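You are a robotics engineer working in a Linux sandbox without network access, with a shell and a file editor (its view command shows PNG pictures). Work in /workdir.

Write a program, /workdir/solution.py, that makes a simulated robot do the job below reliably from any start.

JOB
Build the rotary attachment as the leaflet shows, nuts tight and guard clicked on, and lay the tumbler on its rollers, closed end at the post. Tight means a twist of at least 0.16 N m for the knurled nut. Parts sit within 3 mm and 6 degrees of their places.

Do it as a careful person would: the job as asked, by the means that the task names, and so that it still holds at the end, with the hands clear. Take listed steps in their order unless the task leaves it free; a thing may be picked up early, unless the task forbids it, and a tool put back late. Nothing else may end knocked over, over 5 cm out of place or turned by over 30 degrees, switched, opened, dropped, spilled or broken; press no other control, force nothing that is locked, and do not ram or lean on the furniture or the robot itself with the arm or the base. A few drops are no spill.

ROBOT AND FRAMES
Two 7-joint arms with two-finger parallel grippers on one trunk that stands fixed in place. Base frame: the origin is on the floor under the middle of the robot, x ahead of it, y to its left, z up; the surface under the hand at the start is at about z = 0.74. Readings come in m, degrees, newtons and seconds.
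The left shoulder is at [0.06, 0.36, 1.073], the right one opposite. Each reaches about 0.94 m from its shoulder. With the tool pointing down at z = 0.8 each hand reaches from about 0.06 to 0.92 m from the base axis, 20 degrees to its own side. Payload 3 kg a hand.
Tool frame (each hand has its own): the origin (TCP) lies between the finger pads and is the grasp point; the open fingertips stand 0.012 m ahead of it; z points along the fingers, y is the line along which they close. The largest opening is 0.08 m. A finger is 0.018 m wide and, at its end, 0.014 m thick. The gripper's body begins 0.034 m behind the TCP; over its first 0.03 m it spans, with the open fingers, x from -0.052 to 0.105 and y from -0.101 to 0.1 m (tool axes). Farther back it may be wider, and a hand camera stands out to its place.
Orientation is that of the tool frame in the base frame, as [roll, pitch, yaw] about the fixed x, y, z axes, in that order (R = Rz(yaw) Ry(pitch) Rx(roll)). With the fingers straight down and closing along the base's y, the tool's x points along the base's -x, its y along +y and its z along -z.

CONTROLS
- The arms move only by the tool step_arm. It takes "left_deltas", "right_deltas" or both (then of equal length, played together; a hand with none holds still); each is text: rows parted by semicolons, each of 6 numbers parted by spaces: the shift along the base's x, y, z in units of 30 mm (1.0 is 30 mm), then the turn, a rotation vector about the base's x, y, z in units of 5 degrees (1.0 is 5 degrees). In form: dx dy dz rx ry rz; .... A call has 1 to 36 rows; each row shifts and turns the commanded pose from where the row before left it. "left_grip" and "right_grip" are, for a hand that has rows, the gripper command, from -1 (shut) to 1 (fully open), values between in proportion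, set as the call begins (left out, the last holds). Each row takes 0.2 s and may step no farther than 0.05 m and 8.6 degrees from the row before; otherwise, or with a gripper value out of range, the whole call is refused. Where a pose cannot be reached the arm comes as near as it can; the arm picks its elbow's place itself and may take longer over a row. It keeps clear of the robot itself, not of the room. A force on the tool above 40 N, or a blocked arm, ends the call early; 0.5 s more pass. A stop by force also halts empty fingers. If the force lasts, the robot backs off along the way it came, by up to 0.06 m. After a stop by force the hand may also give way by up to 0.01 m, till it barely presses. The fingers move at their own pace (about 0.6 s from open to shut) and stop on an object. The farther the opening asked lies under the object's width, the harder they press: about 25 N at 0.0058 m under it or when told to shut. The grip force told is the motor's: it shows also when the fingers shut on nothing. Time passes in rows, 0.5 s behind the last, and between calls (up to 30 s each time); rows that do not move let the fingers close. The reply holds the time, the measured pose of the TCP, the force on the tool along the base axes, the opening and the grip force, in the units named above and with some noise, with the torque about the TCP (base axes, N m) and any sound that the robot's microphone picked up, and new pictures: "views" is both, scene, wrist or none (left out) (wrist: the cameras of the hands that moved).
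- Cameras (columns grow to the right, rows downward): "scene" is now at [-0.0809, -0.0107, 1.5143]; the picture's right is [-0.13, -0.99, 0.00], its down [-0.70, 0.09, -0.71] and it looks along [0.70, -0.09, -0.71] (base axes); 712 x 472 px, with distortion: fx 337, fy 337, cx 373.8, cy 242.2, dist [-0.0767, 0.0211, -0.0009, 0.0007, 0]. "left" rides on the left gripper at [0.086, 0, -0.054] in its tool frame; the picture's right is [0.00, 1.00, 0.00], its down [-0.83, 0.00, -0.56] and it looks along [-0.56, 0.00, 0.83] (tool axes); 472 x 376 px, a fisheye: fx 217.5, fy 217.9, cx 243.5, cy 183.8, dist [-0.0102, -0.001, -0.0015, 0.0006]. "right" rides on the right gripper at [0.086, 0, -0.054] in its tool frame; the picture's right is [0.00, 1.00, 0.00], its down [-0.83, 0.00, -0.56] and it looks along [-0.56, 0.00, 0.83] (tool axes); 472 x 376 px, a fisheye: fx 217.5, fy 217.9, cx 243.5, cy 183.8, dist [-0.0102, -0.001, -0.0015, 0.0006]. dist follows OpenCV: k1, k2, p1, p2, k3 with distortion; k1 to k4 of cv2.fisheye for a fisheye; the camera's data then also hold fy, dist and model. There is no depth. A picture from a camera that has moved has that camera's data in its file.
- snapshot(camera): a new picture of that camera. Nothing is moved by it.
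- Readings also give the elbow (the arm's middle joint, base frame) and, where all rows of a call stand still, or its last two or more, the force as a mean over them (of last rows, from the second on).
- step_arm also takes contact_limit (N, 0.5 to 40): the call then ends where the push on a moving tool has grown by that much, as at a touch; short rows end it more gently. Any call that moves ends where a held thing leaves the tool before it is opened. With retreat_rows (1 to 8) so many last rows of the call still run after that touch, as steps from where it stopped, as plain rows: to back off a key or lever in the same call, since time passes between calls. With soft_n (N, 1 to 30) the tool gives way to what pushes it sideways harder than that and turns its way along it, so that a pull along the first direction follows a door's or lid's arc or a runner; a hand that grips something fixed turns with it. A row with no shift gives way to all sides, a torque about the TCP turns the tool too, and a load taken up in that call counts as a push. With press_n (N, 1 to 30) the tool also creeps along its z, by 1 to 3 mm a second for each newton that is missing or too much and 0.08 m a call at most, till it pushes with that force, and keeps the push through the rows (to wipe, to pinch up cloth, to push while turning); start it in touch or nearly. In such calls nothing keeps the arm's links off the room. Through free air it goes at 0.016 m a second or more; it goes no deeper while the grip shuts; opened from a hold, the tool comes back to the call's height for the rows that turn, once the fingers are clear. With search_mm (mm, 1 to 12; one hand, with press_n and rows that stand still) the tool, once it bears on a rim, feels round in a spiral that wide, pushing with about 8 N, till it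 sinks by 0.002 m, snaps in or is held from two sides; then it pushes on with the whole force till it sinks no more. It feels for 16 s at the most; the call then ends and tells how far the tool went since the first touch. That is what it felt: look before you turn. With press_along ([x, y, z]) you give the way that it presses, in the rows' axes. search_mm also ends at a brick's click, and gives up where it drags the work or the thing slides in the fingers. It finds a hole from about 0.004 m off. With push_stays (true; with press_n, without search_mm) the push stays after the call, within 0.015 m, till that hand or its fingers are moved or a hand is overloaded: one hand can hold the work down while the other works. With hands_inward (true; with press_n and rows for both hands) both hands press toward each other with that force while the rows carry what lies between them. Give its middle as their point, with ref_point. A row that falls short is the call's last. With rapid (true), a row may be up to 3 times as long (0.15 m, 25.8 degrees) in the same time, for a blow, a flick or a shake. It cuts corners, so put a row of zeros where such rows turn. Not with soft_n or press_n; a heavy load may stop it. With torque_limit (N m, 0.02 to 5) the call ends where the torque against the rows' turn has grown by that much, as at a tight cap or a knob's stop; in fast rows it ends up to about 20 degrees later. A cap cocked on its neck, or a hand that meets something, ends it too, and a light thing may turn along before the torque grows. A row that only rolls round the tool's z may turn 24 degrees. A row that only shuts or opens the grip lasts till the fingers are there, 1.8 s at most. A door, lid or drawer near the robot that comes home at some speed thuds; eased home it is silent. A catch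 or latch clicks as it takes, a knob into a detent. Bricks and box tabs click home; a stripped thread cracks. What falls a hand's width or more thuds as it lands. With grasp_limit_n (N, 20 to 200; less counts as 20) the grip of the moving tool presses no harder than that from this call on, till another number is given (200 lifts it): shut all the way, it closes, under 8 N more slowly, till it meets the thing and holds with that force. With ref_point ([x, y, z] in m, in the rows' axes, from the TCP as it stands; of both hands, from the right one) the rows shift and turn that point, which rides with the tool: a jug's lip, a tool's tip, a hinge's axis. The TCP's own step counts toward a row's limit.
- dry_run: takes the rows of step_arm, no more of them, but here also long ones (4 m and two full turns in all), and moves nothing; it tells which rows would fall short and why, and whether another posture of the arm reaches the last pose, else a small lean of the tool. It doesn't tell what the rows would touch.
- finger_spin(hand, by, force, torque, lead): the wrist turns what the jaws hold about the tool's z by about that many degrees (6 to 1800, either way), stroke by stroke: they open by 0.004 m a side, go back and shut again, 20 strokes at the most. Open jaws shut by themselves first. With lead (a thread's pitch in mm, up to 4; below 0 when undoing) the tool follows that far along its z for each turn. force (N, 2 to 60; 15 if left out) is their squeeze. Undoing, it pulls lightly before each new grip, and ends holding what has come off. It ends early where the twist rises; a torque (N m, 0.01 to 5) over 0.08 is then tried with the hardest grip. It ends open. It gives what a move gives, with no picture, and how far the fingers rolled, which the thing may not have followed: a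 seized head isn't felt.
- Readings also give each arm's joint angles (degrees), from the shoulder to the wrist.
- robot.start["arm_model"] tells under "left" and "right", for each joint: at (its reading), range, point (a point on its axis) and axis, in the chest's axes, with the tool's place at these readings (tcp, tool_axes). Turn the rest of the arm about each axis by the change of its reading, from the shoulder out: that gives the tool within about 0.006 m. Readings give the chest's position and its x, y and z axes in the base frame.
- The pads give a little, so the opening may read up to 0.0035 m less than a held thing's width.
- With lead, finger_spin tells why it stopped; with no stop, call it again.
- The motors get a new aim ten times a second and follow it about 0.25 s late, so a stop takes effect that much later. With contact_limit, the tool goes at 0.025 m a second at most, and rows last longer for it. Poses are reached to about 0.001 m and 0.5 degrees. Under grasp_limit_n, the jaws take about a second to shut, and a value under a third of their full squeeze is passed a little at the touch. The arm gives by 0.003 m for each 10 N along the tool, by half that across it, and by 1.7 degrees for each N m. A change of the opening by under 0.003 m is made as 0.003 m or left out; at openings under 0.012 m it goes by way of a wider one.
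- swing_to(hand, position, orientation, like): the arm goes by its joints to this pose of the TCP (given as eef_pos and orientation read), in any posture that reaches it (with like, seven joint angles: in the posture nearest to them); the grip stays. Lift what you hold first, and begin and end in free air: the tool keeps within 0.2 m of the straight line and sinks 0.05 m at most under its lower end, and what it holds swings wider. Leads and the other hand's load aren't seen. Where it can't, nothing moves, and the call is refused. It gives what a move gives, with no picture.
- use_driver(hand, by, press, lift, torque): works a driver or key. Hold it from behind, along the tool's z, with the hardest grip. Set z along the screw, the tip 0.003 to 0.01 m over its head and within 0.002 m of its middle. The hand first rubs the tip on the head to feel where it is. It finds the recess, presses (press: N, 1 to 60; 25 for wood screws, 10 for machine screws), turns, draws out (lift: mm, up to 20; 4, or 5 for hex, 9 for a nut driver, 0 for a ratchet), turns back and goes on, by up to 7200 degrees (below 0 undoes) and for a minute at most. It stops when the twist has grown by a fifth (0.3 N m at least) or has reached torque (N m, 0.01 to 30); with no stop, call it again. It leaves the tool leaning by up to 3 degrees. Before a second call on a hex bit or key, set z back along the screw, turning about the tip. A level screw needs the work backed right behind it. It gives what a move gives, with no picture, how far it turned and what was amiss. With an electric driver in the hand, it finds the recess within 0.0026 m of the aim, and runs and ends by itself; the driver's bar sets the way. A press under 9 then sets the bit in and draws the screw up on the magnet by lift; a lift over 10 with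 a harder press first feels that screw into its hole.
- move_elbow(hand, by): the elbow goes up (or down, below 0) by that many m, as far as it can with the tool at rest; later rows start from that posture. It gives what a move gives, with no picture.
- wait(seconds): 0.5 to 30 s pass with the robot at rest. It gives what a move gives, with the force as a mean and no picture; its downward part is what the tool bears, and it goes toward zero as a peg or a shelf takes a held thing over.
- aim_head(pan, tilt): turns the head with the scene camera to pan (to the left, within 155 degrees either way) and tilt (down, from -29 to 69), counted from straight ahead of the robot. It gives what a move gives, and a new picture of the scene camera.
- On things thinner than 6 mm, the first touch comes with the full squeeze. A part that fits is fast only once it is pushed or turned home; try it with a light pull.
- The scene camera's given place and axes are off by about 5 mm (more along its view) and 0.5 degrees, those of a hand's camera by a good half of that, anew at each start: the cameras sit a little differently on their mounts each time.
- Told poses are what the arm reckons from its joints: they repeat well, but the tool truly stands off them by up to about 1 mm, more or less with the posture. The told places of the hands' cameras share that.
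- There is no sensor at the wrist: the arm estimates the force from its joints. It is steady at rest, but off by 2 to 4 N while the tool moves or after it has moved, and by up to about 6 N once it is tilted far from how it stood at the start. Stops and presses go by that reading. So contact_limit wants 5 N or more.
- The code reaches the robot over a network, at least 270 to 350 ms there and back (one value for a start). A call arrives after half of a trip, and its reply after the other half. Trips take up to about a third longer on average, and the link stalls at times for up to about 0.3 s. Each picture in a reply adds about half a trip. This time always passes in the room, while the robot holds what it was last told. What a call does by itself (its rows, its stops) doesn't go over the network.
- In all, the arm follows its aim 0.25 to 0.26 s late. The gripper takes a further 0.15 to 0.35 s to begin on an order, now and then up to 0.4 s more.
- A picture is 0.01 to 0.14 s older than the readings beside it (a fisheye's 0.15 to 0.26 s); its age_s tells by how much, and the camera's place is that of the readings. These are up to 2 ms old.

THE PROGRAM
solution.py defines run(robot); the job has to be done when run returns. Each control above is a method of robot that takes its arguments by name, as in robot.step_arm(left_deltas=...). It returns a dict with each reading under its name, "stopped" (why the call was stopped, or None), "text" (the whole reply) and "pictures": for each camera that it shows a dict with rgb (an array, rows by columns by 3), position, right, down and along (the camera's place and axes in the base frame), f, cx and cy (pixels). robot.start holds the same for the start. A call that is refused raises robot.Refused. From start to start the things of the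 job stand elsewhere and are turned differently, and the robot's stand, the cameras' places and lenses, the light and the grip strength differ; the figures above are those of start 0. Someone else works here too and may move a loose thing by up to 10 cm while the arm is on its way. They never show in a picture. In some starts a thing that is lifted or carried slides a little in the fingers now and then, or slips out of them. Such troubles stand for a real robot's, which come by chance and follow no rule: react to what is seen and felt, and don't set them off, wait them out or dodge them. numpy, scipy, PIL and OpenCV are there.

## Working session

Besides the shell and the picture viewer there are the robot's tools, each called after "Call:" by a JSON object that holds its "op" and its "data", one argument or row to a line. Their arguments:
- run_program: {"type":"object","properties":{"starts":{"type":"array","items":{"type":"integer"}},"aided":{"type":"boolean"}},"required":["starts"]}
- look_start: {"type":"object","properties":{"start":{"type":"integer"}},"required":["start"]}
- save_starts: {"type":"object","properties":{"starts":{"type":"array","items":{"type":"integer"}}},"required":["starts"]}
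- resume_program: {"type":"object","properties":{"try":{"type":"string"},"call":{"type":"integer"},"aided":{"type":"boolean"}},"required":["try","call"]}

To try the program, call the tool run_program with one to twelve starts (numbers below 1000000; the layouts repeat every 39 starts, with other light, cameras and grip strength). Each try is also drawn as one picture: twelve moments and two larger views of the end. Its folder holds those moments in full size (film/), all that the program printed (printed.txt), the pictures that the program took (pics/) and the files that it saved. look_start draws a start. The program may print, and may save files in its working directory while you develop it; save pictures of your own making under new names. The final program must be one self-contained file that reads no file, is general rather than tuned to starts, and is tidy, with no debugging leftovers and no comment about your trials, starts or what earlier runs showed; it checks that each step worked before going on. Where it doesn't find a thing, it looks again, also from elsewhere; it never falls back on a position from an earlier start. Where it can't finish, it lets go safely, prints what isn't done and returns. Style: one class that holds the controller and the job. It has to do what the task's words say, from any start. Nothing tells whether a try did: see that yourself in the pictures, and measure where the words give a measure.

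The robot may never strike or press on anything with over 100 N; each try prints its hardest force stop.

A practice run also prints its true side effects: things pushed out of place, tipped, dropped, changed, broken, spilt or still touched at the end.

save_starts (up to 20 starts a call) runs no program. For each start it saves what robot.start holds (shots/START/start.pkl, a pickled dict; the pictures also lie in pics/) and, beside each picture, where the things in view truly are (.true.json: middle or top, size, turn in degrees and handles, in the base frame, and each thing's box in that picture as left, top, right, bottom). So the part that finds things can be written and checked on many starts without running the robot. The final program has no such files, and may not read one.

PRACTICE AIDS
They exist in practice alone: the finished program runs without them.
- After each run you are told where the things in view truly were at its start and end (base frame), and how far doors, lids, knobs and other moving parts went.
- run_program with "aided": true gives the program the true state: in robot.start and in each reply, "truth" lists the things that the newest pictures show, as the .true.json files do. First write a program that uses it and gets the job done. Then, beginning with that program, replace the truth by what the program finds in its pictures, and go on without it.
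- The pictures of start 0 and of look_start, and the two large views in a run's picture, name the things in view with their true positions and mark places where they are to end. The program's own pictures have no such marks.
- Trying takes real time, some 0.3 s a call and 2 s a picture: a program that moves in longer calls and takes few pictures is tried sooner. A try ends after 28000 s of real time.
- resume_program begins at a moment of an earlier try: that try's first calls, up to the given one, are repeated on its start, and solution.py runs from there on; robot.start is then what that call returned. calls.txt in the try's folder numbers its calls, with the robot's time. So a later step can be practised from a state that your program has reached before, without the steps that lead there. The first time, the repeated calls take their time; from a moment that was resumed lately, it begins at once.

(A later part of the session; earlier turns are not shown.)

```bash
cd /workdir && cat parts/c_vision.py
```

```text
# ------------------------------------------------------------------------------------------ vision

# Mean and spread of log(red / green), log(blue / green) and log brightness, against the hand's grey.
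COLOURS = {
    'blue': ((-0.30, 0.54, -0.25), (0.14, 0.20, 0.7)), 'brass': ((0.31, -0.40, -0.15), (0.14, 0.19, 0.9)),
    'red': ((1.0, 0.06, -0.2), (0.45, 0.16, 0.7)), 'yellow': ((0.16, -1.0, 0.0), (0.14, 0.42, 0.7)),
    'green': ((-0.72, -0.40, -0.35), (0.32, 0.22, 0.7)), 'black': ((0.02, 0.01, -1.3), (0.14, 0.14, 0.7)),
    'dark': ((0.2, -0.1, -1.6), (0.7, 0.5, 0.7)), 'white': ((0.005, -0.04, 0.55), (0.06, 0.065, 0.6)),
    'steel': ((-0.02, 0.03, 0.15), (0.08, 0.14, 0.6)), 'mirror': ((-0.07, 0.07, -0.15), (0.1, 0.12, 0.45)),
    'table': ((-0.11, 0.085, 0.3), (0.06, 0.065, 0.7)), 'bench': ((-0.34, -0.15, 0.2), (0.1, 0.08, 0.7)),
}
STUFFS = list(COLOURS)
RESTING = (20 * MM, 20 * MM, 0.05 * MM, 0.0005, 0.0005, 0.4)
ASKEW = (20 * MM, 20 * MM, 4 * MM, 0.3, 0.3, 0.4)
MOUNTING = (4 * MM, 4 * MM, 5 * MM, 0.008, 0.008, 0.008)
ARM_ERROR = (0.6 * MM, 0.6 * MM, 0.6 * MM, 0.0015, 0.0015, 0.0015)
PAD_BACK, PAD_TIP, PAD_THICK = -8, 9, 10
CONVINCING, CERTAIN = 0.5, 0.6


def lens_of(picture):
    return Record(f=np.array([picture['f'], picture['fy']]), centre=np.array([picture['cx'], picture['cy']]),
                  k=np.array(picture['dist'], float))


def bend(lens, off_axis):
    """The fisheye's ratio of the radius in the picture to the angle from its axis."""
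    a2, k = np.minimum(off_axis * off_axis, 2.5), lens.k
    return 1 + a2 * (k[0] + a2 * (k[1] + a2 * (k[2] + a2 * k[3])))


def camera_of(picture, tool):
    """A hand camera: its place on the tool as told, and the error of that, which calibration finds."""
    u, _, v = np.linalg.svd(np.array([picture['right'], picture['down'], picture['along']], float).T)
    return Record(mount=inverse(tool) @ frame(picture['position'], u @ v), error=np.eye(4))


def eye_of(view):
    return view.tool @ view.camera.mount @ view.camera.error


def project(view, points):
    eye = eye_of(view)
    q = (points - eye[:3, 3]) @ eye[:3, :3]
    r = np.hypot(q[..., 0], q[..., 1]) + 1e-12
    off_axis = np.arctan2(r, q[..., 2])
    return q[..., :2] * (off_axis * bend(view.lens, off_axis) / r)[..., None] * view.lens.f + view.lens.centre


def rays_of(view, pixels):
    flat = (pixels - view.lens.centre) / view.lens.f
    radius = np.linalg.norm(flat, axis=-1, keepdims=True) + 1e-12
    off_axis = radius
    for _ in range(3):
        off_axis = radius / bend(view.lens, off_axis)
    return np.concatenate([flat / radius * np.sin(off_axis), np.cos(off_axis)], -1) @ eye_of(view)[:3, :3].T


def sample(image, pixels):
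    """Bilinear values of an image at pixel positions of any shape; zero outside it."""
    flat = np.asarray(pixels, np.float32).reshape(-1, 2)
    size = len(flat)
    flat = np.concatenate([flat, np.zeros((256 - size % 256, 2), np.float32)]).reshape(-1, 256, 2)
    values = cv2.remap(image, flat, None, cv2.INTER_LINEAR, borderMode=cv2.BORDER_CONSTANT)
    return values.reshape((-1,) + image.shape[2:])[:size].reshape(np.shape(pixels)[:-1] + image.shape[2:])


def view_of(picture, camera, tool, opening):
    """A hand camera's picture made ready for use. Its lowest rows show the hand, which gives the grey."""
    rgb = np.asarray(picture['rgb'], np.float32)
    height, width = rgb.shape[:2]
    lens = lens_of(picture)
    grey = np.median(rgb[-30:-5, width // 3:2 * width // 3].reshape(-1, 3), 0)
    even = cv2.GaussianBlur(rgb / np.maximum(grey, 5), (0, 0), 0.7)
    logs = np.log(even + 0.1)
    tone = np.stack([logs[..., 0] - logs[..., 1], logs[..., 2] - logs[..., 1], np.log(even.mean(2) + 0.1)])
    inside = cv2.erode((cv2.medianBlur(rgb.max(2), 5) > 0.08 * grey.mean()).astype(np.uint8), np.ones((3, 3)))
    field = np.zeros((height, width), np.uint8)
    cv2.fillConvexPoly(field, cv2.convexHull(cv2.findNonZero(inside)), 1)
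    field = cv2.erode(field, np.ones((11, 11)), borderValue=0)
    field[int(lens.centre[1] + 0.60 * lens.f[1]):] = 0
    return Record(lens=lens, camera=camera, tool=tool, error=np.eye(4), opening=opening,
                  shade=np.sqrt(even), tone=tone, field=field.astype(np.float32), likeness={}, floor=None)


def likeness(view, stuff):
    """How much each pixel looks like a stuff, from 0 to 1."""
    if stuff not in view.likeness:
        mean, spread = (np.array(v, np.float32)[:, None, None] for v in COLOURS[stuff])
        far = (((view.tone - mean) / spread) ** 2).sum(0)
        view.likeness[stuff] = 1 / (1 + (far / 1.8) ** 3)
    return view.likeness[stuff]


def covered(view, placed, margin):
    """The pixels that (shape, pose) pairs cover, widened by some pixels."""
    mask = np.zeros(view.field.shape, np.uint8)
    for shape, pose in placed:
        for solid in shape:
            pixels = project(view, carry(pose, skin([solid], max(solid.half.max() / 4, 3 * MM))))
            pixels = pixels[np.linalg.norm(pixels - view.lens.centre, axis=1) < 1.6 * view.lens.f[0]]
            if len(pixels) > 2:
                cv2.fillConvexPoly(mask, cv2.convexHull(np.round(pixels).astype(np.int32)), 1)
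    return cv2.dilate(mask, np.ones((2 * margin + 1,) * 2)).astype(np.float32)


def open_field(view):
    """The pixels that show the room and not the hand."""
    return view.field * (1 - covered(view, [(fingers(view.opening, 2), view.tool)], 3))


def unclaimed(view, known):
    """The pixels that show neither the hand nor a known thing, save those on which others may lie."""
    return open_field(view) * (1 - covered(view, [(t.kind.shape, t.pose) for t in known if t.kind not in (BASE, TRAY, CRADLE)], 1))


def outline(view, thing, others):
    """The edges of a thing that a view should show: points, pixels, normals and the stuff on both sides."""
    eye, pose = eye_of(view)[:3, 3], thing.pose
    pixel = np.linalg.norm(middle(thing) - eye) / view.lens.f[0]
    points, tangents = creases(thing.kind.shape, carry(inverse(pose), eye), 2.2 * pixel)
    points, tangents = carry(pose, points), tangents @ pose[:3, :3].T
    pixels = project(view, points)
    keep = sample(view.field, pixels) > 0.99
    if keep.sum() < 8:
        return None
    points, tangents, pixels = points[keep], tangents[keep], pixels[keep]
    runs = (project(view, points + 0.1 * pixel * tangents) - pixels) * 10
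    normals = unit(runs)[:, ::-1] * [-1, 1]
    placed = [(thing.kind.shape, pose), (fingers(view.opening, 1.5), view.tool)]
    solids = gather(placed + [(other.kind.shape, other.pose) for other in others if other is not thing])
    index, distance, face = cast(solids, eye, rays_of(view, np.vstack([pixels - 0.1 * normals, pixels + 0.1 * normals])))
    stuff = np.where(index >= 0, solids.stuff[index], 'table').reshape(2, -1)
    owner = np.where(index >= 0, solids.owner[index], -1).reshape(2, -1)
    distance, face = distance.reshape(2, -1), face.reshape(2, -1, 3)
    near = distance.argmin(0), np.arange(len(points))
    grazing = np.abs((face[near] * unit(points - eye)).sum(1)) < 0.3
    keep = np.abs(distance[near] - np.linalg.norm(points - eye, axis=1)) < np.where(grazing, 12 * MM, 1.5 * MM)
    keep &= (owner == 0).any(0)
    keep &= (stuff[0] != stuff[1]) | ((face[0] * face[1]).sum(1) < 0.7) | (np.ptp(distance, axis=0) > 3 * MM)
    keep &= (owner[near] != 1) & ~((stuff == 'hand').any(0) & (stuff == 'black').any(0))
    if keep.sum() < 8:
        return None
    stuff[stuff == 'hand'] = 'black'
    contrast = np.where(stuff[0] == stuff[1], 0.3, np.where(np.isin(stuff, ('mirror', 'table')).all(0), 0.2, 1))
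    weights = np.minimum(1, np.linalg.norm(runs, axis=1)) * contrast
    return Record(points=points[keep], pixels=pixels[keep], normals=normals[keep], stuff=stuff[:, keep],
                  own=(owner == 0)[:, keep], weights=weights[keep])


def edge_offsets(view, edges, span):
    """How far along its normal each expected edge lies in the picture, and how well it fits there."""
    steps = np.arange(-math.ceil(span) - 2, math.ceil(span) + 2.1, 0.5)
    lines = edges.pixels[:, None] + steps[:, None] * edges.normals[:, None]
    shade = sample(view.shade, lines)
    slope = np.linalg.norm(shade[:, 5:-3] - shade[:, 3:-5], axis=2)
    drop = np.zeros((2,) + slope.shape, np.float32)
    inner = np.zeros_like(drop)
    for stuff in np.unique(edges.stuff):
        like = sample(likeness(view, stuff), lines)
        for side, (here, there) in enumerate(((like[:, :-8], like[:, 8:]), (like[:, 8:], like[:, :-8]))):
            rows = edges.stuff[side] == stuff
            drop[side, rows], inner[side, rows] = (here - there)[rows], here[rows]
    border = edges.stuff[0] != edges.stuff[1]
    own = (inner * edges.own[..., None]).max(0)
    colour = np.where(border[:, None], (0.3 + 0.7 * np.clip(1.5 * drop.max(0), 0, 1)) * (0.3 + 0.7 * own), 0.6 * inner.min(0))
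    steps = steps[4:-4]
    crest = (slope >= np.roll(slope, 1, 1)) & (slope >= np.roll(slope, -1, 1))
    crest[:, [0, -1]] = False
    merit = crest * colour * slope / (slope + 0.025)
    best = (merit * (0.4 + slope) * np.exp(-0.5 * (steps / span) ** 2)).argmax(1).clip(1, len(steps) - 2)
    rows = np.arange(len(best))
    a, b, c = (slope[rows, best + i] for i in (-1, 0, 1))
    return steps[best] + 0.25 * np.clip((a - c) / np.minimum(a - 2 * b + c, -1e-6), -1, 1), merit[rows, best]


def pad_edges(view):
    """The outer edges of the finger pads, which tie a camera to its tool."""
    back, tip, thick, half = PAD_BACK, PAD_TIP, PAD_THICK, 8.8
    lines = np.array([[(-half, thick, back), (half, thick, back)], [(half, thick, back), (half, thick, tip)],
                      [(half, thick, tip), (half, 1, tip)]]) * MM + view.opening / 2 * Y
    lines = carry(view.tool, np.vstack([lines, lines[:, ::-1] * [1, -1, 1]]))
    runs = np.repeat(lines[:, 1] - lines[:, 0], 8, 0)
    points = np.repeat(lines[:, 0], 8, 0) + np.tile(np.linspace(0.15, 0.85, 8), 6)[:, None] * runs
    pixels = project(view, points)
    normals = unit(project(view, points + 0.01 * runs) - pixels)[:, ::-1] * [-1, 1]
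    return Record(points=points, pixels=pixels, normals=normals, stuff=np.repeat([['black'], ['table']], 48, 1),
                  own=np.repeat([[True], [False]], 48, 1), weights=np.ones(48))


def nudge(step):
    return frame(step[:3], cv2.Rodrigues(step[3:])[0])


def fit(things, views, others, spreads, spans=(6, 4, 2.5, 1.5), axes=np.eye(3), cameras=()):
    """Moves things until their edges lie on the pictures'; given cameras move on their mounts, and the arms a little.

    Each thing is held to its first pose by six spreads (shifts and turns along the given axes).
    Afterwards it has a quality from 0 to 1 and the number of edge points that were in view.
    """
    bodies = [*things, *cameras, *(views if cameras else ())]
    slots = {id(body): slice(6 * i, 6 * i + 6) for i, body in enumerate(bodies)}
    spreads = list(spreads) + [MOUNTING] * len(cameras)
    stiffness = 1 / np.concatenate(spreads + [ARM_ERROR] * (len(bodies) - len(spreads))) ** 2
    drift = np.zeros(len(stiffness))
    for body in bodies[len(things):]:
        drift[slots[id(body)]] = np.r_[body.error[:3, 3], rotvec(body.error[:3, :3])]
    for span in spans:
        rows = []
        for thing, view in itertools.product(things + [None] * bool(cameras), views):
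            edges = outline(view, thing, others) if thing else pad_edges(view)
            if edges is None:
                continue
            offset, merit = edge_offsets(view, edges, span)
            nudged = project(view, edges.points + 1e-5 * np.eye(3)[:, None]) - edges.pixels
            pull = (nudged * edges.normals).sum(2).T / 1e-5
            movers = [(thing, frame(middle(thing), axes), 1), (view, view.tool, -1)] if thing else []
            table = np.zeros((len(offset), len(drift)))
            for body, origin, sign in movers + [(view.camera, eye_of(view), -1)]:
                if id(body) in slots:
                    lever = np.cross(edges.points - origin[:3, 3], pull)
                    table[:, slots[id(body)]] = sign * np.hstack([pull @ origin[:3, :3], lever @ origin[:3, :3]])
            rows.append((table, offset, merit, edges.weights, np.full(len(offset), id(thing))))
        if not rows:
            for thing in things:
                thing.quality, thing.support = 0, 0
            return
        table, offset, merit, share, owner = map(np.concatenate, zip(*rows))
        step = np.zeros(len(drift))
        for width in (span, span / 2, span / 3):
            weight = share * merit / (1 + ((offset - table @ step) / width) ** 2) / max(1, span / 2) ** 2
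            normal = table.T @ (table * weight[:, None]) + np.diag(stiffness)
            step = np.linalg.solve(normal, table.T @ (weight * offset) - stiffness * drift)
        drift += step
        match = np.minimum(1, merit / 0.4) * np.exp(-0.5 * ((offset - table @ step) / 1.1) ** 2)
        for thing in things:
            origin, mine = frame(middle(thing), axes), owner == id(thing)
            thing.pose = origin @ nudge(step[slots[id(thing)]]) @ inverse(origin) @ thing.pose
            thing.support = share[mine].sum()
            thing.quality = (share * match)[mine].sum() / (thing.support + 6)
        for body in bodies[len(things):]:
            body.error = body.error @ nudge(step[slots[id(body)]])
        for view in views if cameras else ():
            view.tool = view.tool @ nudge(step[slots[id(view)]])


def scan(kind, up, views, known, area, table_top=None):
    """Yields likely poses, best first, of a thing that rests with the given axis up inside ((x0, x1), (y0, y1))."""
    cell = 2 * MM if kind.radius < 0.1 else 3 * MM
    model = resting(kind, up, 0, (0, 0, 0)) if kind.sign is kind.shape else np.eye(4)
    half = int((kind.radius if kind.radius < 0.2 else 0.22) / cell) + 5
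    ticks = np.arange(-half, half + 1) * cell
    heights, stuffs = from_above(kind.sign, model, ticks, ticks)
    shown = [stuff for stuff in kind.stuffs if (stuffs == stuff).sum() > 0.13 * (heights > 0).sum()] or [stuffs[half, half]]
    floor = np.stack(np.meshgrid(np.arange(*area[0], cell), np.arange(*area[1], cell), [TABLE], indexing='ij'), -1)[:, :, 0]
    for flat in known:
        if flat.kind in (BASE, TRAY):
            slab = flat.kind.sign[0]
            floor[gap([slab], carry(inverse(flat.pose), floor) + slab.pose[2, 3] * Z) < 0, 2] += slab.pose[2, 3] + slab.half[2]
    free = [unclaimed(view, known) for view in views]
    layers = []
    for stuff in shown:
        core = (stuffs == stuff).astype(np.float32)
        rim = widened(core, 4) - widened(core, 1)
        levels = [np.median(heights[core > 0]) - 2 * MM]
        if all(solid.stuff in (stuff, 'dark') for solid in kind.sign):
            depths = from_above(kind.sign, frame(turn=rot(X, 180)) @ model, ticks, -ticks)[0]
            levels.append(2 * MM - np.median(depths[core > 0]))
        grid = floor + np.array(levels)[:, None, None, None] * Z
        votes, weights = np.full(floor.shape[:2], 0.0), np.full(floor.shape[:2], 0.05)
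        for view, field in zip(views, free):
            pixels = project(view, grid)
            weight = sample(field, pixels).min(0) * (0.25 / np.linalg.norm(grid[0] - eye_of(view)[:3, 3], axis=2)) ** 2
            votes += weight * sample(likeness(view, stuff), pixels).min(0)
            weights += weight
        layers.append((((votes / weights) ** 2).astype(np.float32), core / core.sum() - 0.9 * rim / rim.sum()))
    steps = 1 if kind.round and abs(up[2]) > 0.9 else int(np.clip(kind.radius / (1.2 * MM), 16, 90))
    best, yaws = np.full(floor.shape[:2], -1, np.float32), np.zeros(floor.shape[:2])
    for yaw in np.arange(steps) * 360 / steps:
        warp = cv2.getRotationMatrix2D((half, half), yaw, 1)
        score, *more = (cv2.filter2D(evidence, -1, cv2.warpAffine(pattern, warp, pattern.shape), borderType=cv2.BORDER_CONSTANT)
                        for evidence, pattern in layers)
        score = score * np.prod([0.3 + 0.7 * np.clip(other, 0, 1) for other in more], 0)
        yaws[score > best] = yaw
        best = np.maximum(best, score)
    if table_top is not None:
        best[~under(table_top, floor)] = -1
    lowest = max(0.06, 0.3 * best.max())
    while best.max() > lowest:
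        i, j = np.unravel_index(best.argmax(), best.shape)
        pose = frame(floor[i, j], rot(Z, yaws[i, j])) @ model
        yield pose
        corners = (carry(pose, skin(kind.sign, 8 * MM))[:, 1::-1] - floor[0, 0, 1::-1]) / cell
        cv2.fillConvexPoly(best, cv2.convexHull(np.round(corners).astype(np.int32)), -1)
        cv2.circle(best, (int(j), int(i)), int(0.016 / cell), -1, -1)



def best_coloured(kind, guess, views, known):
    """The pose near a guess, with the same side up, in which a thing's surface has its colours in the views."""
    shifts = np.array([(x, y, 0) for x in range(-32, 33, 4) for y in range(-32, 33, 4)], np.float32) * MM
    inside = kind.core + 0.85 * (kind.skin[::len(kind.skin) // 90] - kind.core)
    fields, found = [unclaimed(view, known) for view in views], []
    for yaw in range(0, 360, 12):
        pose, tallies = turned(guess, rot(Z, yaw), carry(guess, kind.core)), {}
        solids = gather([(kind.shape, pose)])
        for view, field in zip(views, fields):
            eye = eye_of(view)[:3, 3]
            rays = unit(carry(pose, inside) - eye)
            index, distance, _ = cast(solids, eye, rays)
            for stuff in set(solids.stuff[index[index >= 0]]) - {'dark'}:
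                pixels = project(view, (eye + rays * distance[:, None])[(index >= 0) & (solids.stuff[index] == stuff)] + shifts[:, None])
                weight = sample(field, pixels) * (0.25 / distance.min()) ** 2
                tallies[stuff] = tallies.get(stuff, 0) + np.array([(weight * sample(likeness(view, stuff), pixels)).sum(1), weight.sum(1)])
        score = np.prod([0.1 + hits / (count + 2) for hits, count in tallies.values()], 0) ** (1 / len(tallies))
        found.append((score.max(), shifted(pose, shifts[score.argmax()])))
    return max(found, key=lambda option: option[0])[1]
```

```bash
cd /workdir && cat parts/d_plan.py
```

```text
# ----------------------------------------------------------------------------- reach and clearance

DOWN = np.diag([-1.0, 1.0, -1.0])
REACH = 0.709
AREA = ((0.42, 1.04), (-0.54, 0.58))
MAP_CORNER, MAP_SIZE = np.array([0.3, -0.7]), (850, 1450)
PAD_CENTRE = 3 * MM
PUT_SPARE = 6 * MM
HOP_COST = 3.5


def pointing(yaw, lean):
    """A tool orientation: straight down with the camera toward the robot, leaned forward, then turned."""
    return rot(Z, yaw) @ rot(Y, -lean) @ DOWN


def posture(hand, tools):
    """For tool poses: the wrist centres, their distance from the shoulder and the last joint's angle."""
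    shoulder = np.array([0.06, 0.36 * HANDS[hand], 1.073])
    along = tools[..., :3, 2]
    flange = tools[..., :3, 3] - 0.21 * along
    backward = unit(shoulder - flange)
    forearm = backward + 0.5 * Z
    offset = unit(forearm - (forearm * along).sum(-1, keepdims=True) * along)
    wrist = flange + 0.088 * offset
    roll = np.degrees(np.arctan2((offset * tools[..., :3, 1]).sum(-1), (offset * tools[..., :3, 0]).sum(-1)))
    return wrist, np.linalg.norm(wrist - shoulder, axis=-1), (roll * HANDS[hand] + 225) % 360 - 225


def blend(hand, a, b, pace=0.045):
    """Poses that ease from a to b, at most a pace apart, turning the way round that the last joint allows."""
    tilts, yaws = [], []
    for pose in (a, b):
        tilt = swing(-Z, pose[:3, 2])
        upright = tilt.T @ pose[:3, :3]
        yaw = math.degrees(math.atan2(-upright[0, 1], upright[1, 1]))
        heading = math.degrees(math.atan2(pose[1, 3] - 0.36 * HANDS[hand], pose[0, 3] - 0.06))
        expected = heading + posture(hand, pose)[2] * HANDS[hand]
        tilts.append(rotvec(tilt))
        yaws.append(expected + (yaw - expected + 180) % 360 - 180)
    turn = math.hypot(yaws[1] - yaws[0], math.degrees(np.linalg.norm(tilts[1] - tilts[0])))
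    count = math.ceil(1.5 * max(np.linalg.norm(b[:3, 3] - a[:3, 3]) / pace, turn / 8, 0.1))
    times = np.arange(1, count + 1) / count
    return [frame(a[:3, 3] + t * (b[:3, 3] - a[:3, 3]),
                  cv2.Rodrigues(tilts[0] + t * (tilts[1] - tilts[0]))[0] @ rot(Z, yaws[0] + t * (yaws[1] - yaws[0])) @ DOWN)
            for t in times * times * (3 - 2 * times)]


def way_out(tool):
    """The direction nearest to straight up in which the pads slide along what they hold."""
    return unit(Z - tool[2, 1] * tool[:3, 1])


def widened(heights, radius):
    return cv2.dilate(heights, cv2.getStructuringElement(cv2.MORPH_ELLIPSE, (2 * radius + 1,) * 2))


def relief_of(things, strangers=None):
    """The height map of the table with these things on it."""
    heights = np.full(MAP_SIZE, TABLE, np.float32) if strangers is None else strangers.copy()
    for thing in things:
        key = np.round(thing.pose, 4).tobytes()
        if getattr(thing, 'relief', (None,))[0] != key:
            points = (carry(thing.pose, thing.kind.skin)[:, :2] - MAP_CORNER) / MM
            low = np.clip(points.min(0).astype(int), 0, np.array(MAP_SIZE) - 1)
            high = np.clip(points.max(0).astype(int) + 2, low + 1, MAP_SIZE)
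            xs, ys = (MAP_CORNER[i] + np.arange(low[i], high[i]) * MM for i in (0, 1))
            thing.relief = key, low, from_above(thing.kind.shape, thing.pose, xs, ys)[0]
        _, (i, j), relief = thing.relief
        patch = heights[i:i + relief.shape[0], j:j + relief.shape[1]]
        np.maximum(patch, relief, out=patch)
    return heights


def cleared(strangers, thing):
    """A height map of unknown things, without what has turned out to be this thing."""
    strangers = strangers.copy()
    outline = (carry(thing.pose, thing.kind.skin)[:, 1::-1] - MAP_CORNER[::-1]) / MM
    hull = cv2.convexHull(outline.astype(np.int32))
    cv2.fillConvexPoly(strangers, hull, TABLE)
    cv2.polylines(strangers, [hull], True, TABLE, 36)
    return strangers


def terrain(things, strangers):
    """That height map, widened by several margins, with the reach and the spare opening that plans may use."""
    heights = relief_of(things, strangers)
    near = widened(heights, 5)
    clear = widened(near, 7)
    return Record(bare=heights, close=widened(heights, 2), near=near, clear=clear, far=cv2.dilate(clear, np.ones((85, 85))),
                  slack=0, spare=10 * MM)


def tight(ground):
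    """The same ground with the least margins that will do."""
    return ground if ground.slack else Record(**{**vars(ground), 'close': ground.bare, 'near': ground.close, 'slack': 1, 'spare': 4.5 * MM})


def levelled(kind, pose):
    """The nearest pose in which a thing has one of its resting sides down."""
    up = pose[2, :3]
    if kind.round and abs(up[2]) < 0.7:
        rest = unit(up * [1, 1, 0])
    else:
        rest = np.eye(3)[np.abs(up).argmax()] * np.sign(up[np.abs(up).argmax()])
    return turned(pose, swing(pose[:3, :3] @ rest, Z), carry(pose, kind.middle))


def settled(kind, pose, heights, eye):
    """A pose slid along the line of sight until the thing bears on a height map."""
    points = carry(pose, kind.skin)
    floor = np.min([under(heights, points + 2 * MM * side) for side in (X, -X, Y, -Y)], 0)
    rises = floor - points[:, 2]
    rise = rises[rises < 12 * MM].max(initial=TABLE - points[:, 2].min())
    sight = carry(pose, kind.middle) - eye
    return shifted(pose, rise * sight / sight[2])


def under(layer, points):
    """The values of a map under points."""
    i = np.clip((points[..., 0] - MAP_CORNER[0]) / MM + 0.5, 0, MAP_SIZE[0] - 1).astype(np.int32)
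    j = np.clip((points[..., 1] - MAP_CORNER[1]) / MM + 0.5, 0, MAP_SIZE[1] - 1).astype(np.int32)
    return layer[i, j]


def headroom(heights, points):
    """How far the lowest of each set of points stands above a height map."""
    return (points[..., 2] - under(heights, points)).min(-1)


def spread_over(poses, points):
    """Points carried by each of many poses."""
    poses = np.asarray(poses, np.float32)
    return points.astype(np.float32) @ poses[:, :3, :3].transpose(0, 2, 1) + poses[:, None, :3, 3]


@lru_cache(None)
def hand_points(opening_mm):
    """Points on the fingers at an opening, and points on the rest of the hand."""
    body = np.vstack([skin(HAND_BODY[:-1], 10 * MM), skin(HAND_BODY[-1:], 18 * MM)])
    return skin(fingers(opening_mm * MM), 5.5 * MM), body[gap(HAND_BODY, body) > -MM]


def lowest(tools, opening):
    """The lowest height that the hand needs to itself in each tool pose."""
    tips, body = ((tools[:, 2, :3] @ points.T).min(1) for points in hand_points(round(opening / MM)))
    return tools[:, 2, 3] + np.minimum(tips - MM, body - 3 * MM)


def lean_of(tools):
    return np.degrees(np.arccos(np.clip(-tools[..., 2, 2], -1, 1)))


def crowding(tools, opening, ground):
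    """A cost for how near the hand comes to things in each tool pose; infinite where it would touch."""
    tips, body = hand_points(round(opening / MM))
    tips = spread_over(tools, tips)
    rows = np.nonzero(headroom(ground.close, tips) > (0.8 - ground.slack) * MM)[0]
    tips, body = tips[rows], spread_over(tools[rows], body)
    cost = np.full(len(tools), np.inf)
    cost[rows] = (0.7 * (headroom(ground.near, tips) < 2 * MM) + 0.2 * (headroom(ground.clear, tips) < 2 * MM)
                  + np.clip(1 - headroom(ground.clear, body) / (12 * MM), 0, 1.5))
    cost[rows[headroom(ground.near, body) < (2.5 - 1.5 * ground.slack) * MM]] = np.inf
    return cost


def rate(hand, tools, opening, ground):
    """A cost for each tool pose; infinite where the arm cannot take it or the hand would touch something."""
    (wrist, stretch, roll), lean = posture(hand, tools), lean_of(tools)
    able = (stretch < REACH + 4 * MM * ground.slack) & (stretch > 0.3) & (np.abs(roll + 45) < 153 + 6 * ground.slack)
    able &= (lean < 68 + 6 * ground.slack) & (headroom(ground.far, wrist[:, None]) > 0.06)
    cost = np.where(able, (lean / 30) ** 2 + (np.maximum(stretch - 0.68, 0) / 0.02) ** 2 + ((roll + 40) / 190) ** 4, np.inf)
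    for rows in np.array_split(np.nonzero(able)[0], able.sum() // 300 + 1):
        cost[rows] += crowding(tools[rows], opening, ground)
    return cost


def grasps_of(kind):
    """The ways to hold a kind of thing: tool poses in its frame, with the widths and costs."""
    if not hasattr(kind, 'grasps'):
        pad = np.array([(x, 0, z) for x in range(-7, 8, 2) for z in range(-4, 11, 2)]) * MM
        found, bulk = [], [solid for solid in kind.shape if solid.half.min() > 0.5 * MM]
        for (point, axis, width, cost), sign in itertools.product(kind.pinches, (1,) if len(kind.turns) > 1 else SIDES):
            tips, body = hand_points(width + 6)
            body = body[body[:, 2] > -0.09]
            for lean, back in itertools.product(np.arange(-180, 180, 7.5), (0, 3, 6, 9)):
                along = rot(axis, lean) @ -(X if axis[2] else Z)
                tool = frame(np.array(point) * MM - (PAD_CENTRE + back * MM) * along,
                             np.array([np.cross(sign * axis, along), sign * axis, along]).T)
                touch = (gap(bulk, carry(tool, pad + width * MM / 2 * Y)) < 0.5 * MM).mean()
                if touch > 0.14 and all(gap(bulk, carry(tool, points)).min() > room for points, room in ((tips, 1.5 * MM), (body, 3 * MM))):
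                    found.append((tool, width * MM, cost + back / 8 + (0.12 / touch) ** 2))
        kind.grasps = Record(**dict(zip(('tool', 'width', 'cost'), map(np.array, zip(*found)))))
    return kind.grasps


def rough_grips(hand, thing, ground, count=10):
    """The best ways to get the pads round a thing, square to its faces or not: (cost, tool pose, width)."""
    kind, points = thing.kind, carry(thing.pose, thing.kind.skin).astype(np.float32)
    turns = [pointing(yaw, lean) @ rot(X, roll) for yaw in range(0, 360, 15) for lean in range(-60, 61, 15)
             for roll in (0, 15, -15, 30, -30)]
    centres = carry(thing.pose, np.unique([kind.middle] + [np.array(pinch[0]) * MM for pinch in kind.pinches], axis=0))
    found = []
    for centre, back in itertools.product(centres, (3 * MM, 8 * MM)):
        tools = np.array([frame(centre - back * turn[:, 2], turn) for turn in turns], np.float32)
        tools = tools[posture(hand, tools)[1] < REACH + 8 * MM]
        near = points[np.linalg.norm(points - centre, axis=1) < 0.06]
        x, y, z = np.moveaxis((near - tools[:, None, :3, 3]) @ tools[:, :3, :3] - PAD_CENTRE * Z, -1, 0)
        quarters = np.array([(np.abs(x - a) < 4.5 * MM) & (np.abs(z - b) < 4.5 * MM)
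                             for a in (4.5 * MM, -4.5 * MM) for b in (4.5 * MM, -4.5 * MM)])
        faces = np.array([np.where(quarters, side * y, -1).max(2) for side in SIDES])
        high, low = faces.max(1)
        uneven = np.minimum(faces.max(1, keepdims=True) - faces, 6 * MM).sum((0, 1)) / (8 * MM)
        tools[:, :3, 3] += ((high - low) / 2)[:, None] * tools[:, :3, 1]
        widths = np.ceil((high + low) / (3 * MM)) * 3 * MM
        for width in np.unique(widths[(widths > 8 * MM) & (widths < 0.07)]):
            rows = np.nonzero((widths == width) & (uneven < 4.5))[0]
            costs = rate(hand, tools[rows], width + 8 * MM, ground) + 2 * uneven[rows] + 4 * np.abs(tools[rows, 2, 1])
            found += [(cost, tools[row].astype(float), float(width)) for cost, row in zip(costs, rows) if cost < np.inf]
    clear = (grip for grip in sorted(found, key=lambda grip: grip[0])[:400] if gap(kind.shape, carry(
        inverse(thing.pose) @ grip[1], np.vstack(hand_points(round(grip[2] / MM) + 8)))).min() > 1.5 * MM)
    return list(itertools.islice(clear, count))


def squared(kind, grip, width):
    """What a rough grip becomes as the pads turn the thing square to them at some width; None if no faces fit that."""
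    pads = carry(grip, PAD_CENTRE * Z)
    axes = [side * axis for _, axis, across, _ in kind.pinches for side in SIDES if -3.5 < width / MM - across < 2.5]
    if kind.round and axes:
        axes = [unit(grip[:3, 1] * [1, 1, 0])]
    if not axes:
        return None
    axis = max(axes, key=lambda axis: axis @ grip[:3, 1])
    centre = np.array(kind.pinches[0][0]) * MM * Z
    return shifted(turned(grip, swing(grip[:3, 1], axis), pads), axis * ((centre - pads) @ axis))


def alike(kind, pose):
    """The poses in which a thing looks the same as in this one."""
    if not kind.round:
        return pose @ kind.turns
    level = math.degrees(math.atan2(pose[2, 1], pose[2, 0])) if abs(pose[2, 2]) < 0.995 else 0
    return np.array([pose @ frame(turn=rot(Z, level + a)) for a in np.arange(0, 360, 15 if abs(pose[2, 2]) > 0.5 else 5)])


def eased(kind, pose, tools, opening):
    """Ways to let go of a thing so that it comes to rest in a pose, from the tool poses that hold it there; with costs.

    Beside those poses, these are tipped toward upright as far as the thing still falls back onto the
    same side. All are raised a little where the hand would otherwise touch the floor.
    """
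    points, core = carry(pose, kind.skin), carry(pose, kind.core)
    floor = points[:, 2].min()
    tools = np.tile(tools, (2, 1, 1))
    along = tools[:, :3, 2]
    foot = unit(along * [1, 1, 0]) @ (points[points[:, 2] < floor + 0.7 * MM] - core).T
    toppling = np.degrees(np.arctan2(np.minimum(foot.max(1), -foot.min(1)), core[2] - floor))
    tip = np.clip(np.minimum(np.maximum(0.6 * toppling, toppling - 12), lean_of(tools) - 20), 0, 48)
    tip[:len(tip) // 2] = 0
    turns = Rotation.from_rotvec(np.radians(tip)[:, None] * unit(np.cross(along, -Z))).as_matrix()
    tools[:, :3, 3] -= core
    tools[:, :3] = turns @ tools[:, :3]
    tools[:, :3, 3] += core
    tools[:, 2, 3] += floor - core[2] - (turns[:, 2] @ (points - core).T).min(1)
    drop = np.clip(floor - lowest(tools, opening), 0, np.where(toppling > 55, 45 * MM, 6 * MM))
    tools[:, 2, 3] += drop
    return tools, np.where(tip > 0, 1 + tip / 10, 0) + drop / (3 * MM)


def stances(kind, pose, grips, opening, slack, ease):
    """The tool poses in which grips hold a thing over a bare table: the grips' numbers, the poses and their costs."""
    tools = alike(kind, pose)[None] @ grips[:, None]
    rows, tools = np.repeat(np.arange(len(grips)), tools.shape[1]), tools.reshape(-1, 4, 4)
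    steep = tools[:, 2, 2] < (0.4 if ease else -0.25)
    if kind.round and not slack:
        steep &= np.abs(tools[:, 2, 1]) < 0.6
    rows, tools, costs = rows[steep], tools[steep], np.zeros(steep.sum())
    if ease and len(rows):
        rows, (tools, costs) = np.tile(rows, 2), eased(kind, pose, tools, opening)
    tilt = np.degrees(np.arcsin(np.clip(np.abs(tools[:, 2, 1]), 0, 1)))
    most = 12 if kind is TUMBLER else 47 if ease else 35 if slack else 8
    fit = (tilt < most) & (tools[:, 2, 2] < -0.25)
    fit[fit] = lowest(tools[fit], opening) > TABLE - (0.1 + 2 * slack) * MM
    return rows[fit], tools[fit], (costs + tilt / 15)[fit]


def holds(hand, kind, poses, grips, widths, spare, ground, known=0, ease=False, tries=None):
    """For poses of a thing that have the same side down, and for each grip: the least cost and the tool pose that has it.

    Costs known from the other end of the way are added. With tries, only so many likely grips of each width are rated.
    """
    costs, best = np.full((len(poses), len(grips)), np.inf), np.zeros((len(poses), len(grips), 4, 4), np.float32)
    known, highest = known + np.zeros(len(grips)), max(poses, key=lambda pose: pose[2, 3])
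    for width in np.unique(widths[np.isfinite(known)]):
        opening, chosen = min(width + spare, 0.08), np.nonzero((widths == width) & np.isfinite(known))[0]
        rows, tools, extra = stances(kind, highest, grips[chosen], opening, ground.slack, ease)
        rows, extra = chosen[rows], extra + known[chosen[rows]]
        sunk = lowest(tools, opening) < carry(highest, kind.skin)[:, 2].min() - 0.3 * MM
        likely = list(dict.fromkeys(rows[np.argsort(extra + (lean_of(tools) / 30) ** 2 + 4 * sunk)]))[:tries]
        rows, tools, extra = (column[np.isin(rows, likely)] for column in (rows, tools, extra))
        placed = (np.array(poses) @ inverse(highest))[:, None] @ tools
        rated = rate(hand, placed.reshape(-1, 4, 4), opening, ground).reshape(len(poses), -1) + extra
        for row in np.unique(rows[np.isfinite(rated).any(0)]):
            mine = np.nonzero(rows == row)[0]
            choice = np.arange(len(poses)), mine[rated[:, mine].argmin(1)]
            costs[:, row], best[:, row] = rated[choice], placed[choice]
    return costs, best


def hold(hand, kind, pose, grip, opening, ground):
    """The best tool pose that holds a thing in this pose with this grip; None if there is none."""
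    for margins in (ground, tight(ground)):
        costs, tools = holds(hand, kind, [pose], grip[None], np.array([opening]), 0, margins)
        if np.isfinite(costs[0, 0]):
            return tools[0, 0]
    return None


def free_spots(kind, up, ground, allowed, dislike, count=14):
    """Poses in which a thing can be set down on bare, level ground, in the least disliked places."""
    upright = abs(up[2]) > 0.9
    yaws = (0,) if upright and kind.round else range(0, 180 if upright and len(kind.turns) == 2 else 360, 30)
    models = np.array([resting(kind, up, yaw, (0, 0, 0)) for yaw in yaws])
    points = spread_over(models, skin(kind.shape, 9 * MM))
    places = np.array(list(itertools.product(np.arange(0.53, 0.92, 0.012), np.arange(-0.4, 0.52, 0.012), [0])))
    places = places[under(allowed, places)]
    chosen, poses = [], []
    for place in places[np.argsort(dislike(places))]:
        if len(chosen) < count and all(np.linalg.norm(place - other) > 0.04 for other in chosen):
            floor = under(ground.bare, points + place).min(1)
            level = (under(ground.clear, points + place).max(1) < floor + MM) & (floor < TABLE + 0.015)
            level &= under(allowed, points + place).all(1)
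            poses += [shifted(model, place + height * Z) for model, height in zip(models[level], floor[level])]
            chosen += [place] * int(level.any())
    return poses


def distance_from(point):
    """A dislike of places that grows with their distance from a point."""
    return lambda places: 3 * np.linalg.norm(places[..., :2] - point[:2], axis=-1)


def grasp_costs(hand, kind, poses, spare, ground, known=0, **options):
    """Costs and tool poses of all the grasps of a kind on a thing in some poses."""
    grasps = grasps_of(kind)
    return holds(hand, kind, poses, grasps.tool, grasps.width, spare, ground, known, **options)


def turning_cost(kind, pose):
    """What it costs to put a thing in straight from a pose: all but the long round ones are stood upright first."""
    return 2 * HOP_COST * (angle(pose[2, :3], Z) > 12 and (kind is NUT or not kind.round))


def stopovers(kind, ups, finals, ground, allowed, dislike, hops=1, most=np.inf):
    """Where a thing can be set down on its way: for each side that may point up, the best spots and their costs.

    The costs cover all that is left to do, in up to so many hops; finals tells for each hand what each
    grasp costs at the goal.
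    """
    sides = [Record(spots=np.array(spots), rest=np.inf, toll=HOP_COST + 3 * (up is not kind.rests[0]) + dislike(np.array(spots)[:, :3, 3]))
             for up in ups if (spots := free_spots(kind, up, ground, allowed, dislike))]
    onward, stops = finals, []
    for hop in range(hops):
        if hop:
            onward = {hand: np.min([(grasp_costs(hand, kind, spots, PUT_SPARE, ground, ease=True)[0] + costs[:, None]).min(0)
                                    for spots, costs in stops], 0) for hand in HANDS}
        stops = []
        for side in sides:
            for hand in HANDS:
                known = onward[hand] + grasps_of(kind).cost + (0 if hop else turning_cost(kind, side.spots[0]))
                side.rest = np.minimum(side.rest, grasp_costs(hand, kind, side.spots, ground.spare, ground, known, tries=12)[0].min(1))
            costs = np.minimum(side.rest, most) + side.toll
            best = np.argsort(costs)[:min(np.isfinite(costs).sum(), 40 if hop < hops - 1 else 90)]
            stops += [(side.spots[best], costs[best])] * (len(best) > 0)
        if not stops:
            break
    return stops


def cheapest(plans):
    return min(plans, key=lambda plan: plan.cost, default=Record(cost=np.inf))


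def dearer(plan, by):
    return Record(**{**vars(plan), 'cost': plan.cost + by})


def in_the_way(plan, height):
    """A map of where something of this height would hinder the hand in a plan's poses."""
    tools, spoiled = np.array(plan.tools), np.zeros(MAP_SIZE, np.uint8)
    points = spread_over(tools, np.vstack(hand_points(round(plan.width / MM) + 10))).reshape(-1, 3)
    for places, room, radius in ((points, 0.015, 20), (posture(plan.hand, tools)[0], 0.065, 80)):
        for cell in (places[places[:, 2] < height + room, 1::-1] - MAP_CORNER[::-1]) / MM:
            cv2.circle(spoiled, cell.astype(int).tolist(), radius, 1, -1)
    return spoiled > 0


def floor_votes(views, things, points):
    """For each point: how many views see past it at all, and how many see table, bench, tape or anything known."""
    votes = np.zeros(points.shape[:-1] + (5,), int)
    for view in views:
        if view.floor is None or view.floor[0] != len(things):
            floors = [likeness(view, 'table') > 0.4, likeness(view, 'bench') > 0.4, likeness(view, 'yellow') > 0.3]
            plain = np.max(floors + [covered(view, [(t.kind.shape, t.pose) for t in things], 3)], 0)
            plain = np.maximum(plain, cv2.dilate(floors[2].astype(np.float32), np.ones((5, 5))))
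            view.floor = len(things), np.array([open_field(view), *floors, plain], np.float32)
        pixels = project(view, points)
        seen = np.stack([sample(layer, pixels) > 0.5 for layer in view.floor[1]], -1)
        votes += seen & seen[..., :1] & (np.linalg.norm(points - eye_of(view)[:3, 3], axis=-1, keepdims=True) < 0.55)
    return np.moveaxis(votes, -1, 0)


def coarse_grid():
    xs, ys = (MAP_CORNER[i] + np.arange(2, MAP_SIZE[i], 4) * MM for i in (0, 1))
    return np.stack(np.meshgrid(xs, ys, [TABLE], indexing='ij'), -1)[:, :, 0]


def full_size(layer):
    return cv2.resize(layer, MAP_SIZE[::-1], interpolation=cv2.INTER_NEAREST)


def table_outlines(views, home):
    """Two maps: the robot's own desk around y = home, up to the neighbour's tape, and where any table top is."""
    grid, maps = coarse_grid(), []
    seen, table, bench, tape, _ = floor_votes(views, [], grid)
    for bare, rim in ((table, 11), (table + bench, 3)):
        bare = cv2.morphologyEx((bare > 0.6 * seen).astype(np.uint8), cv2.MORPH_OPEN, np.ones((5, 5)))
        top = np.zeros(bare.shape, np.uint8)
        cv2.fillConvexPoly(top, cv2.convexHull(cv2.findNonZero(bare)), 1)
        maps.append(cv2.erode(top, np.ones((rim, rim))))
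    length = np.convolve((tape > 0.5 * seen).sum(0), np.ones(3) / 3, 'same') * 4 * MM
    if length.max() > 0.15:
        border = grid[0, length.argmax(), 1]
        maps[0][(grid[..., 1] - border) * (border - home) > 0] = 0
    return [full_size(layer) > 0 for layer in maps]


def carve(views, things, desk, table_top):
    """A height map of whatever else stands on the table: the space through which the views do not see past.

    On the neighbour's table, whose things are as grey as it is, any doubt counts as an obstacle.
    """
    grid = coarse_grid()
    seen, table, bench, _, plain = floor_votes(views, things, grid)
    inner = cv2.erode(under(table_top, grid).astype(np.uint8), np.ones((11, 1))) > 0
    own = under(desk, grid)
    inner = np.where(own.any(0), own, inner)
    foreign = inner & ~own.any(0) & (table.sum(0) > bench.sum(0))
    standing = (inner & (seen > 1) & (plain == 0)) | (foreign & (plain < seen))
    standing = cv2.morphologyEx(standing.astype(np.uint8), cv2.MORPH_OPEN, np.ones((3, 3))) > 0
    heights = np.full(standing.shape, TABLE, np.float32)
    for level in np.arange(1, 20) * 0.01:
        heights[standing] = TABLE + level
        seen, *_, plain = floor_votes(views, things, grid[standing] + level * Z)
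        standing[standing] = ((seen > 0) & (plain == 0)) | (foreign[standing] & ((level < 0.045) | (plain < 0.5 * seen)))
    return full_size(heights)
```

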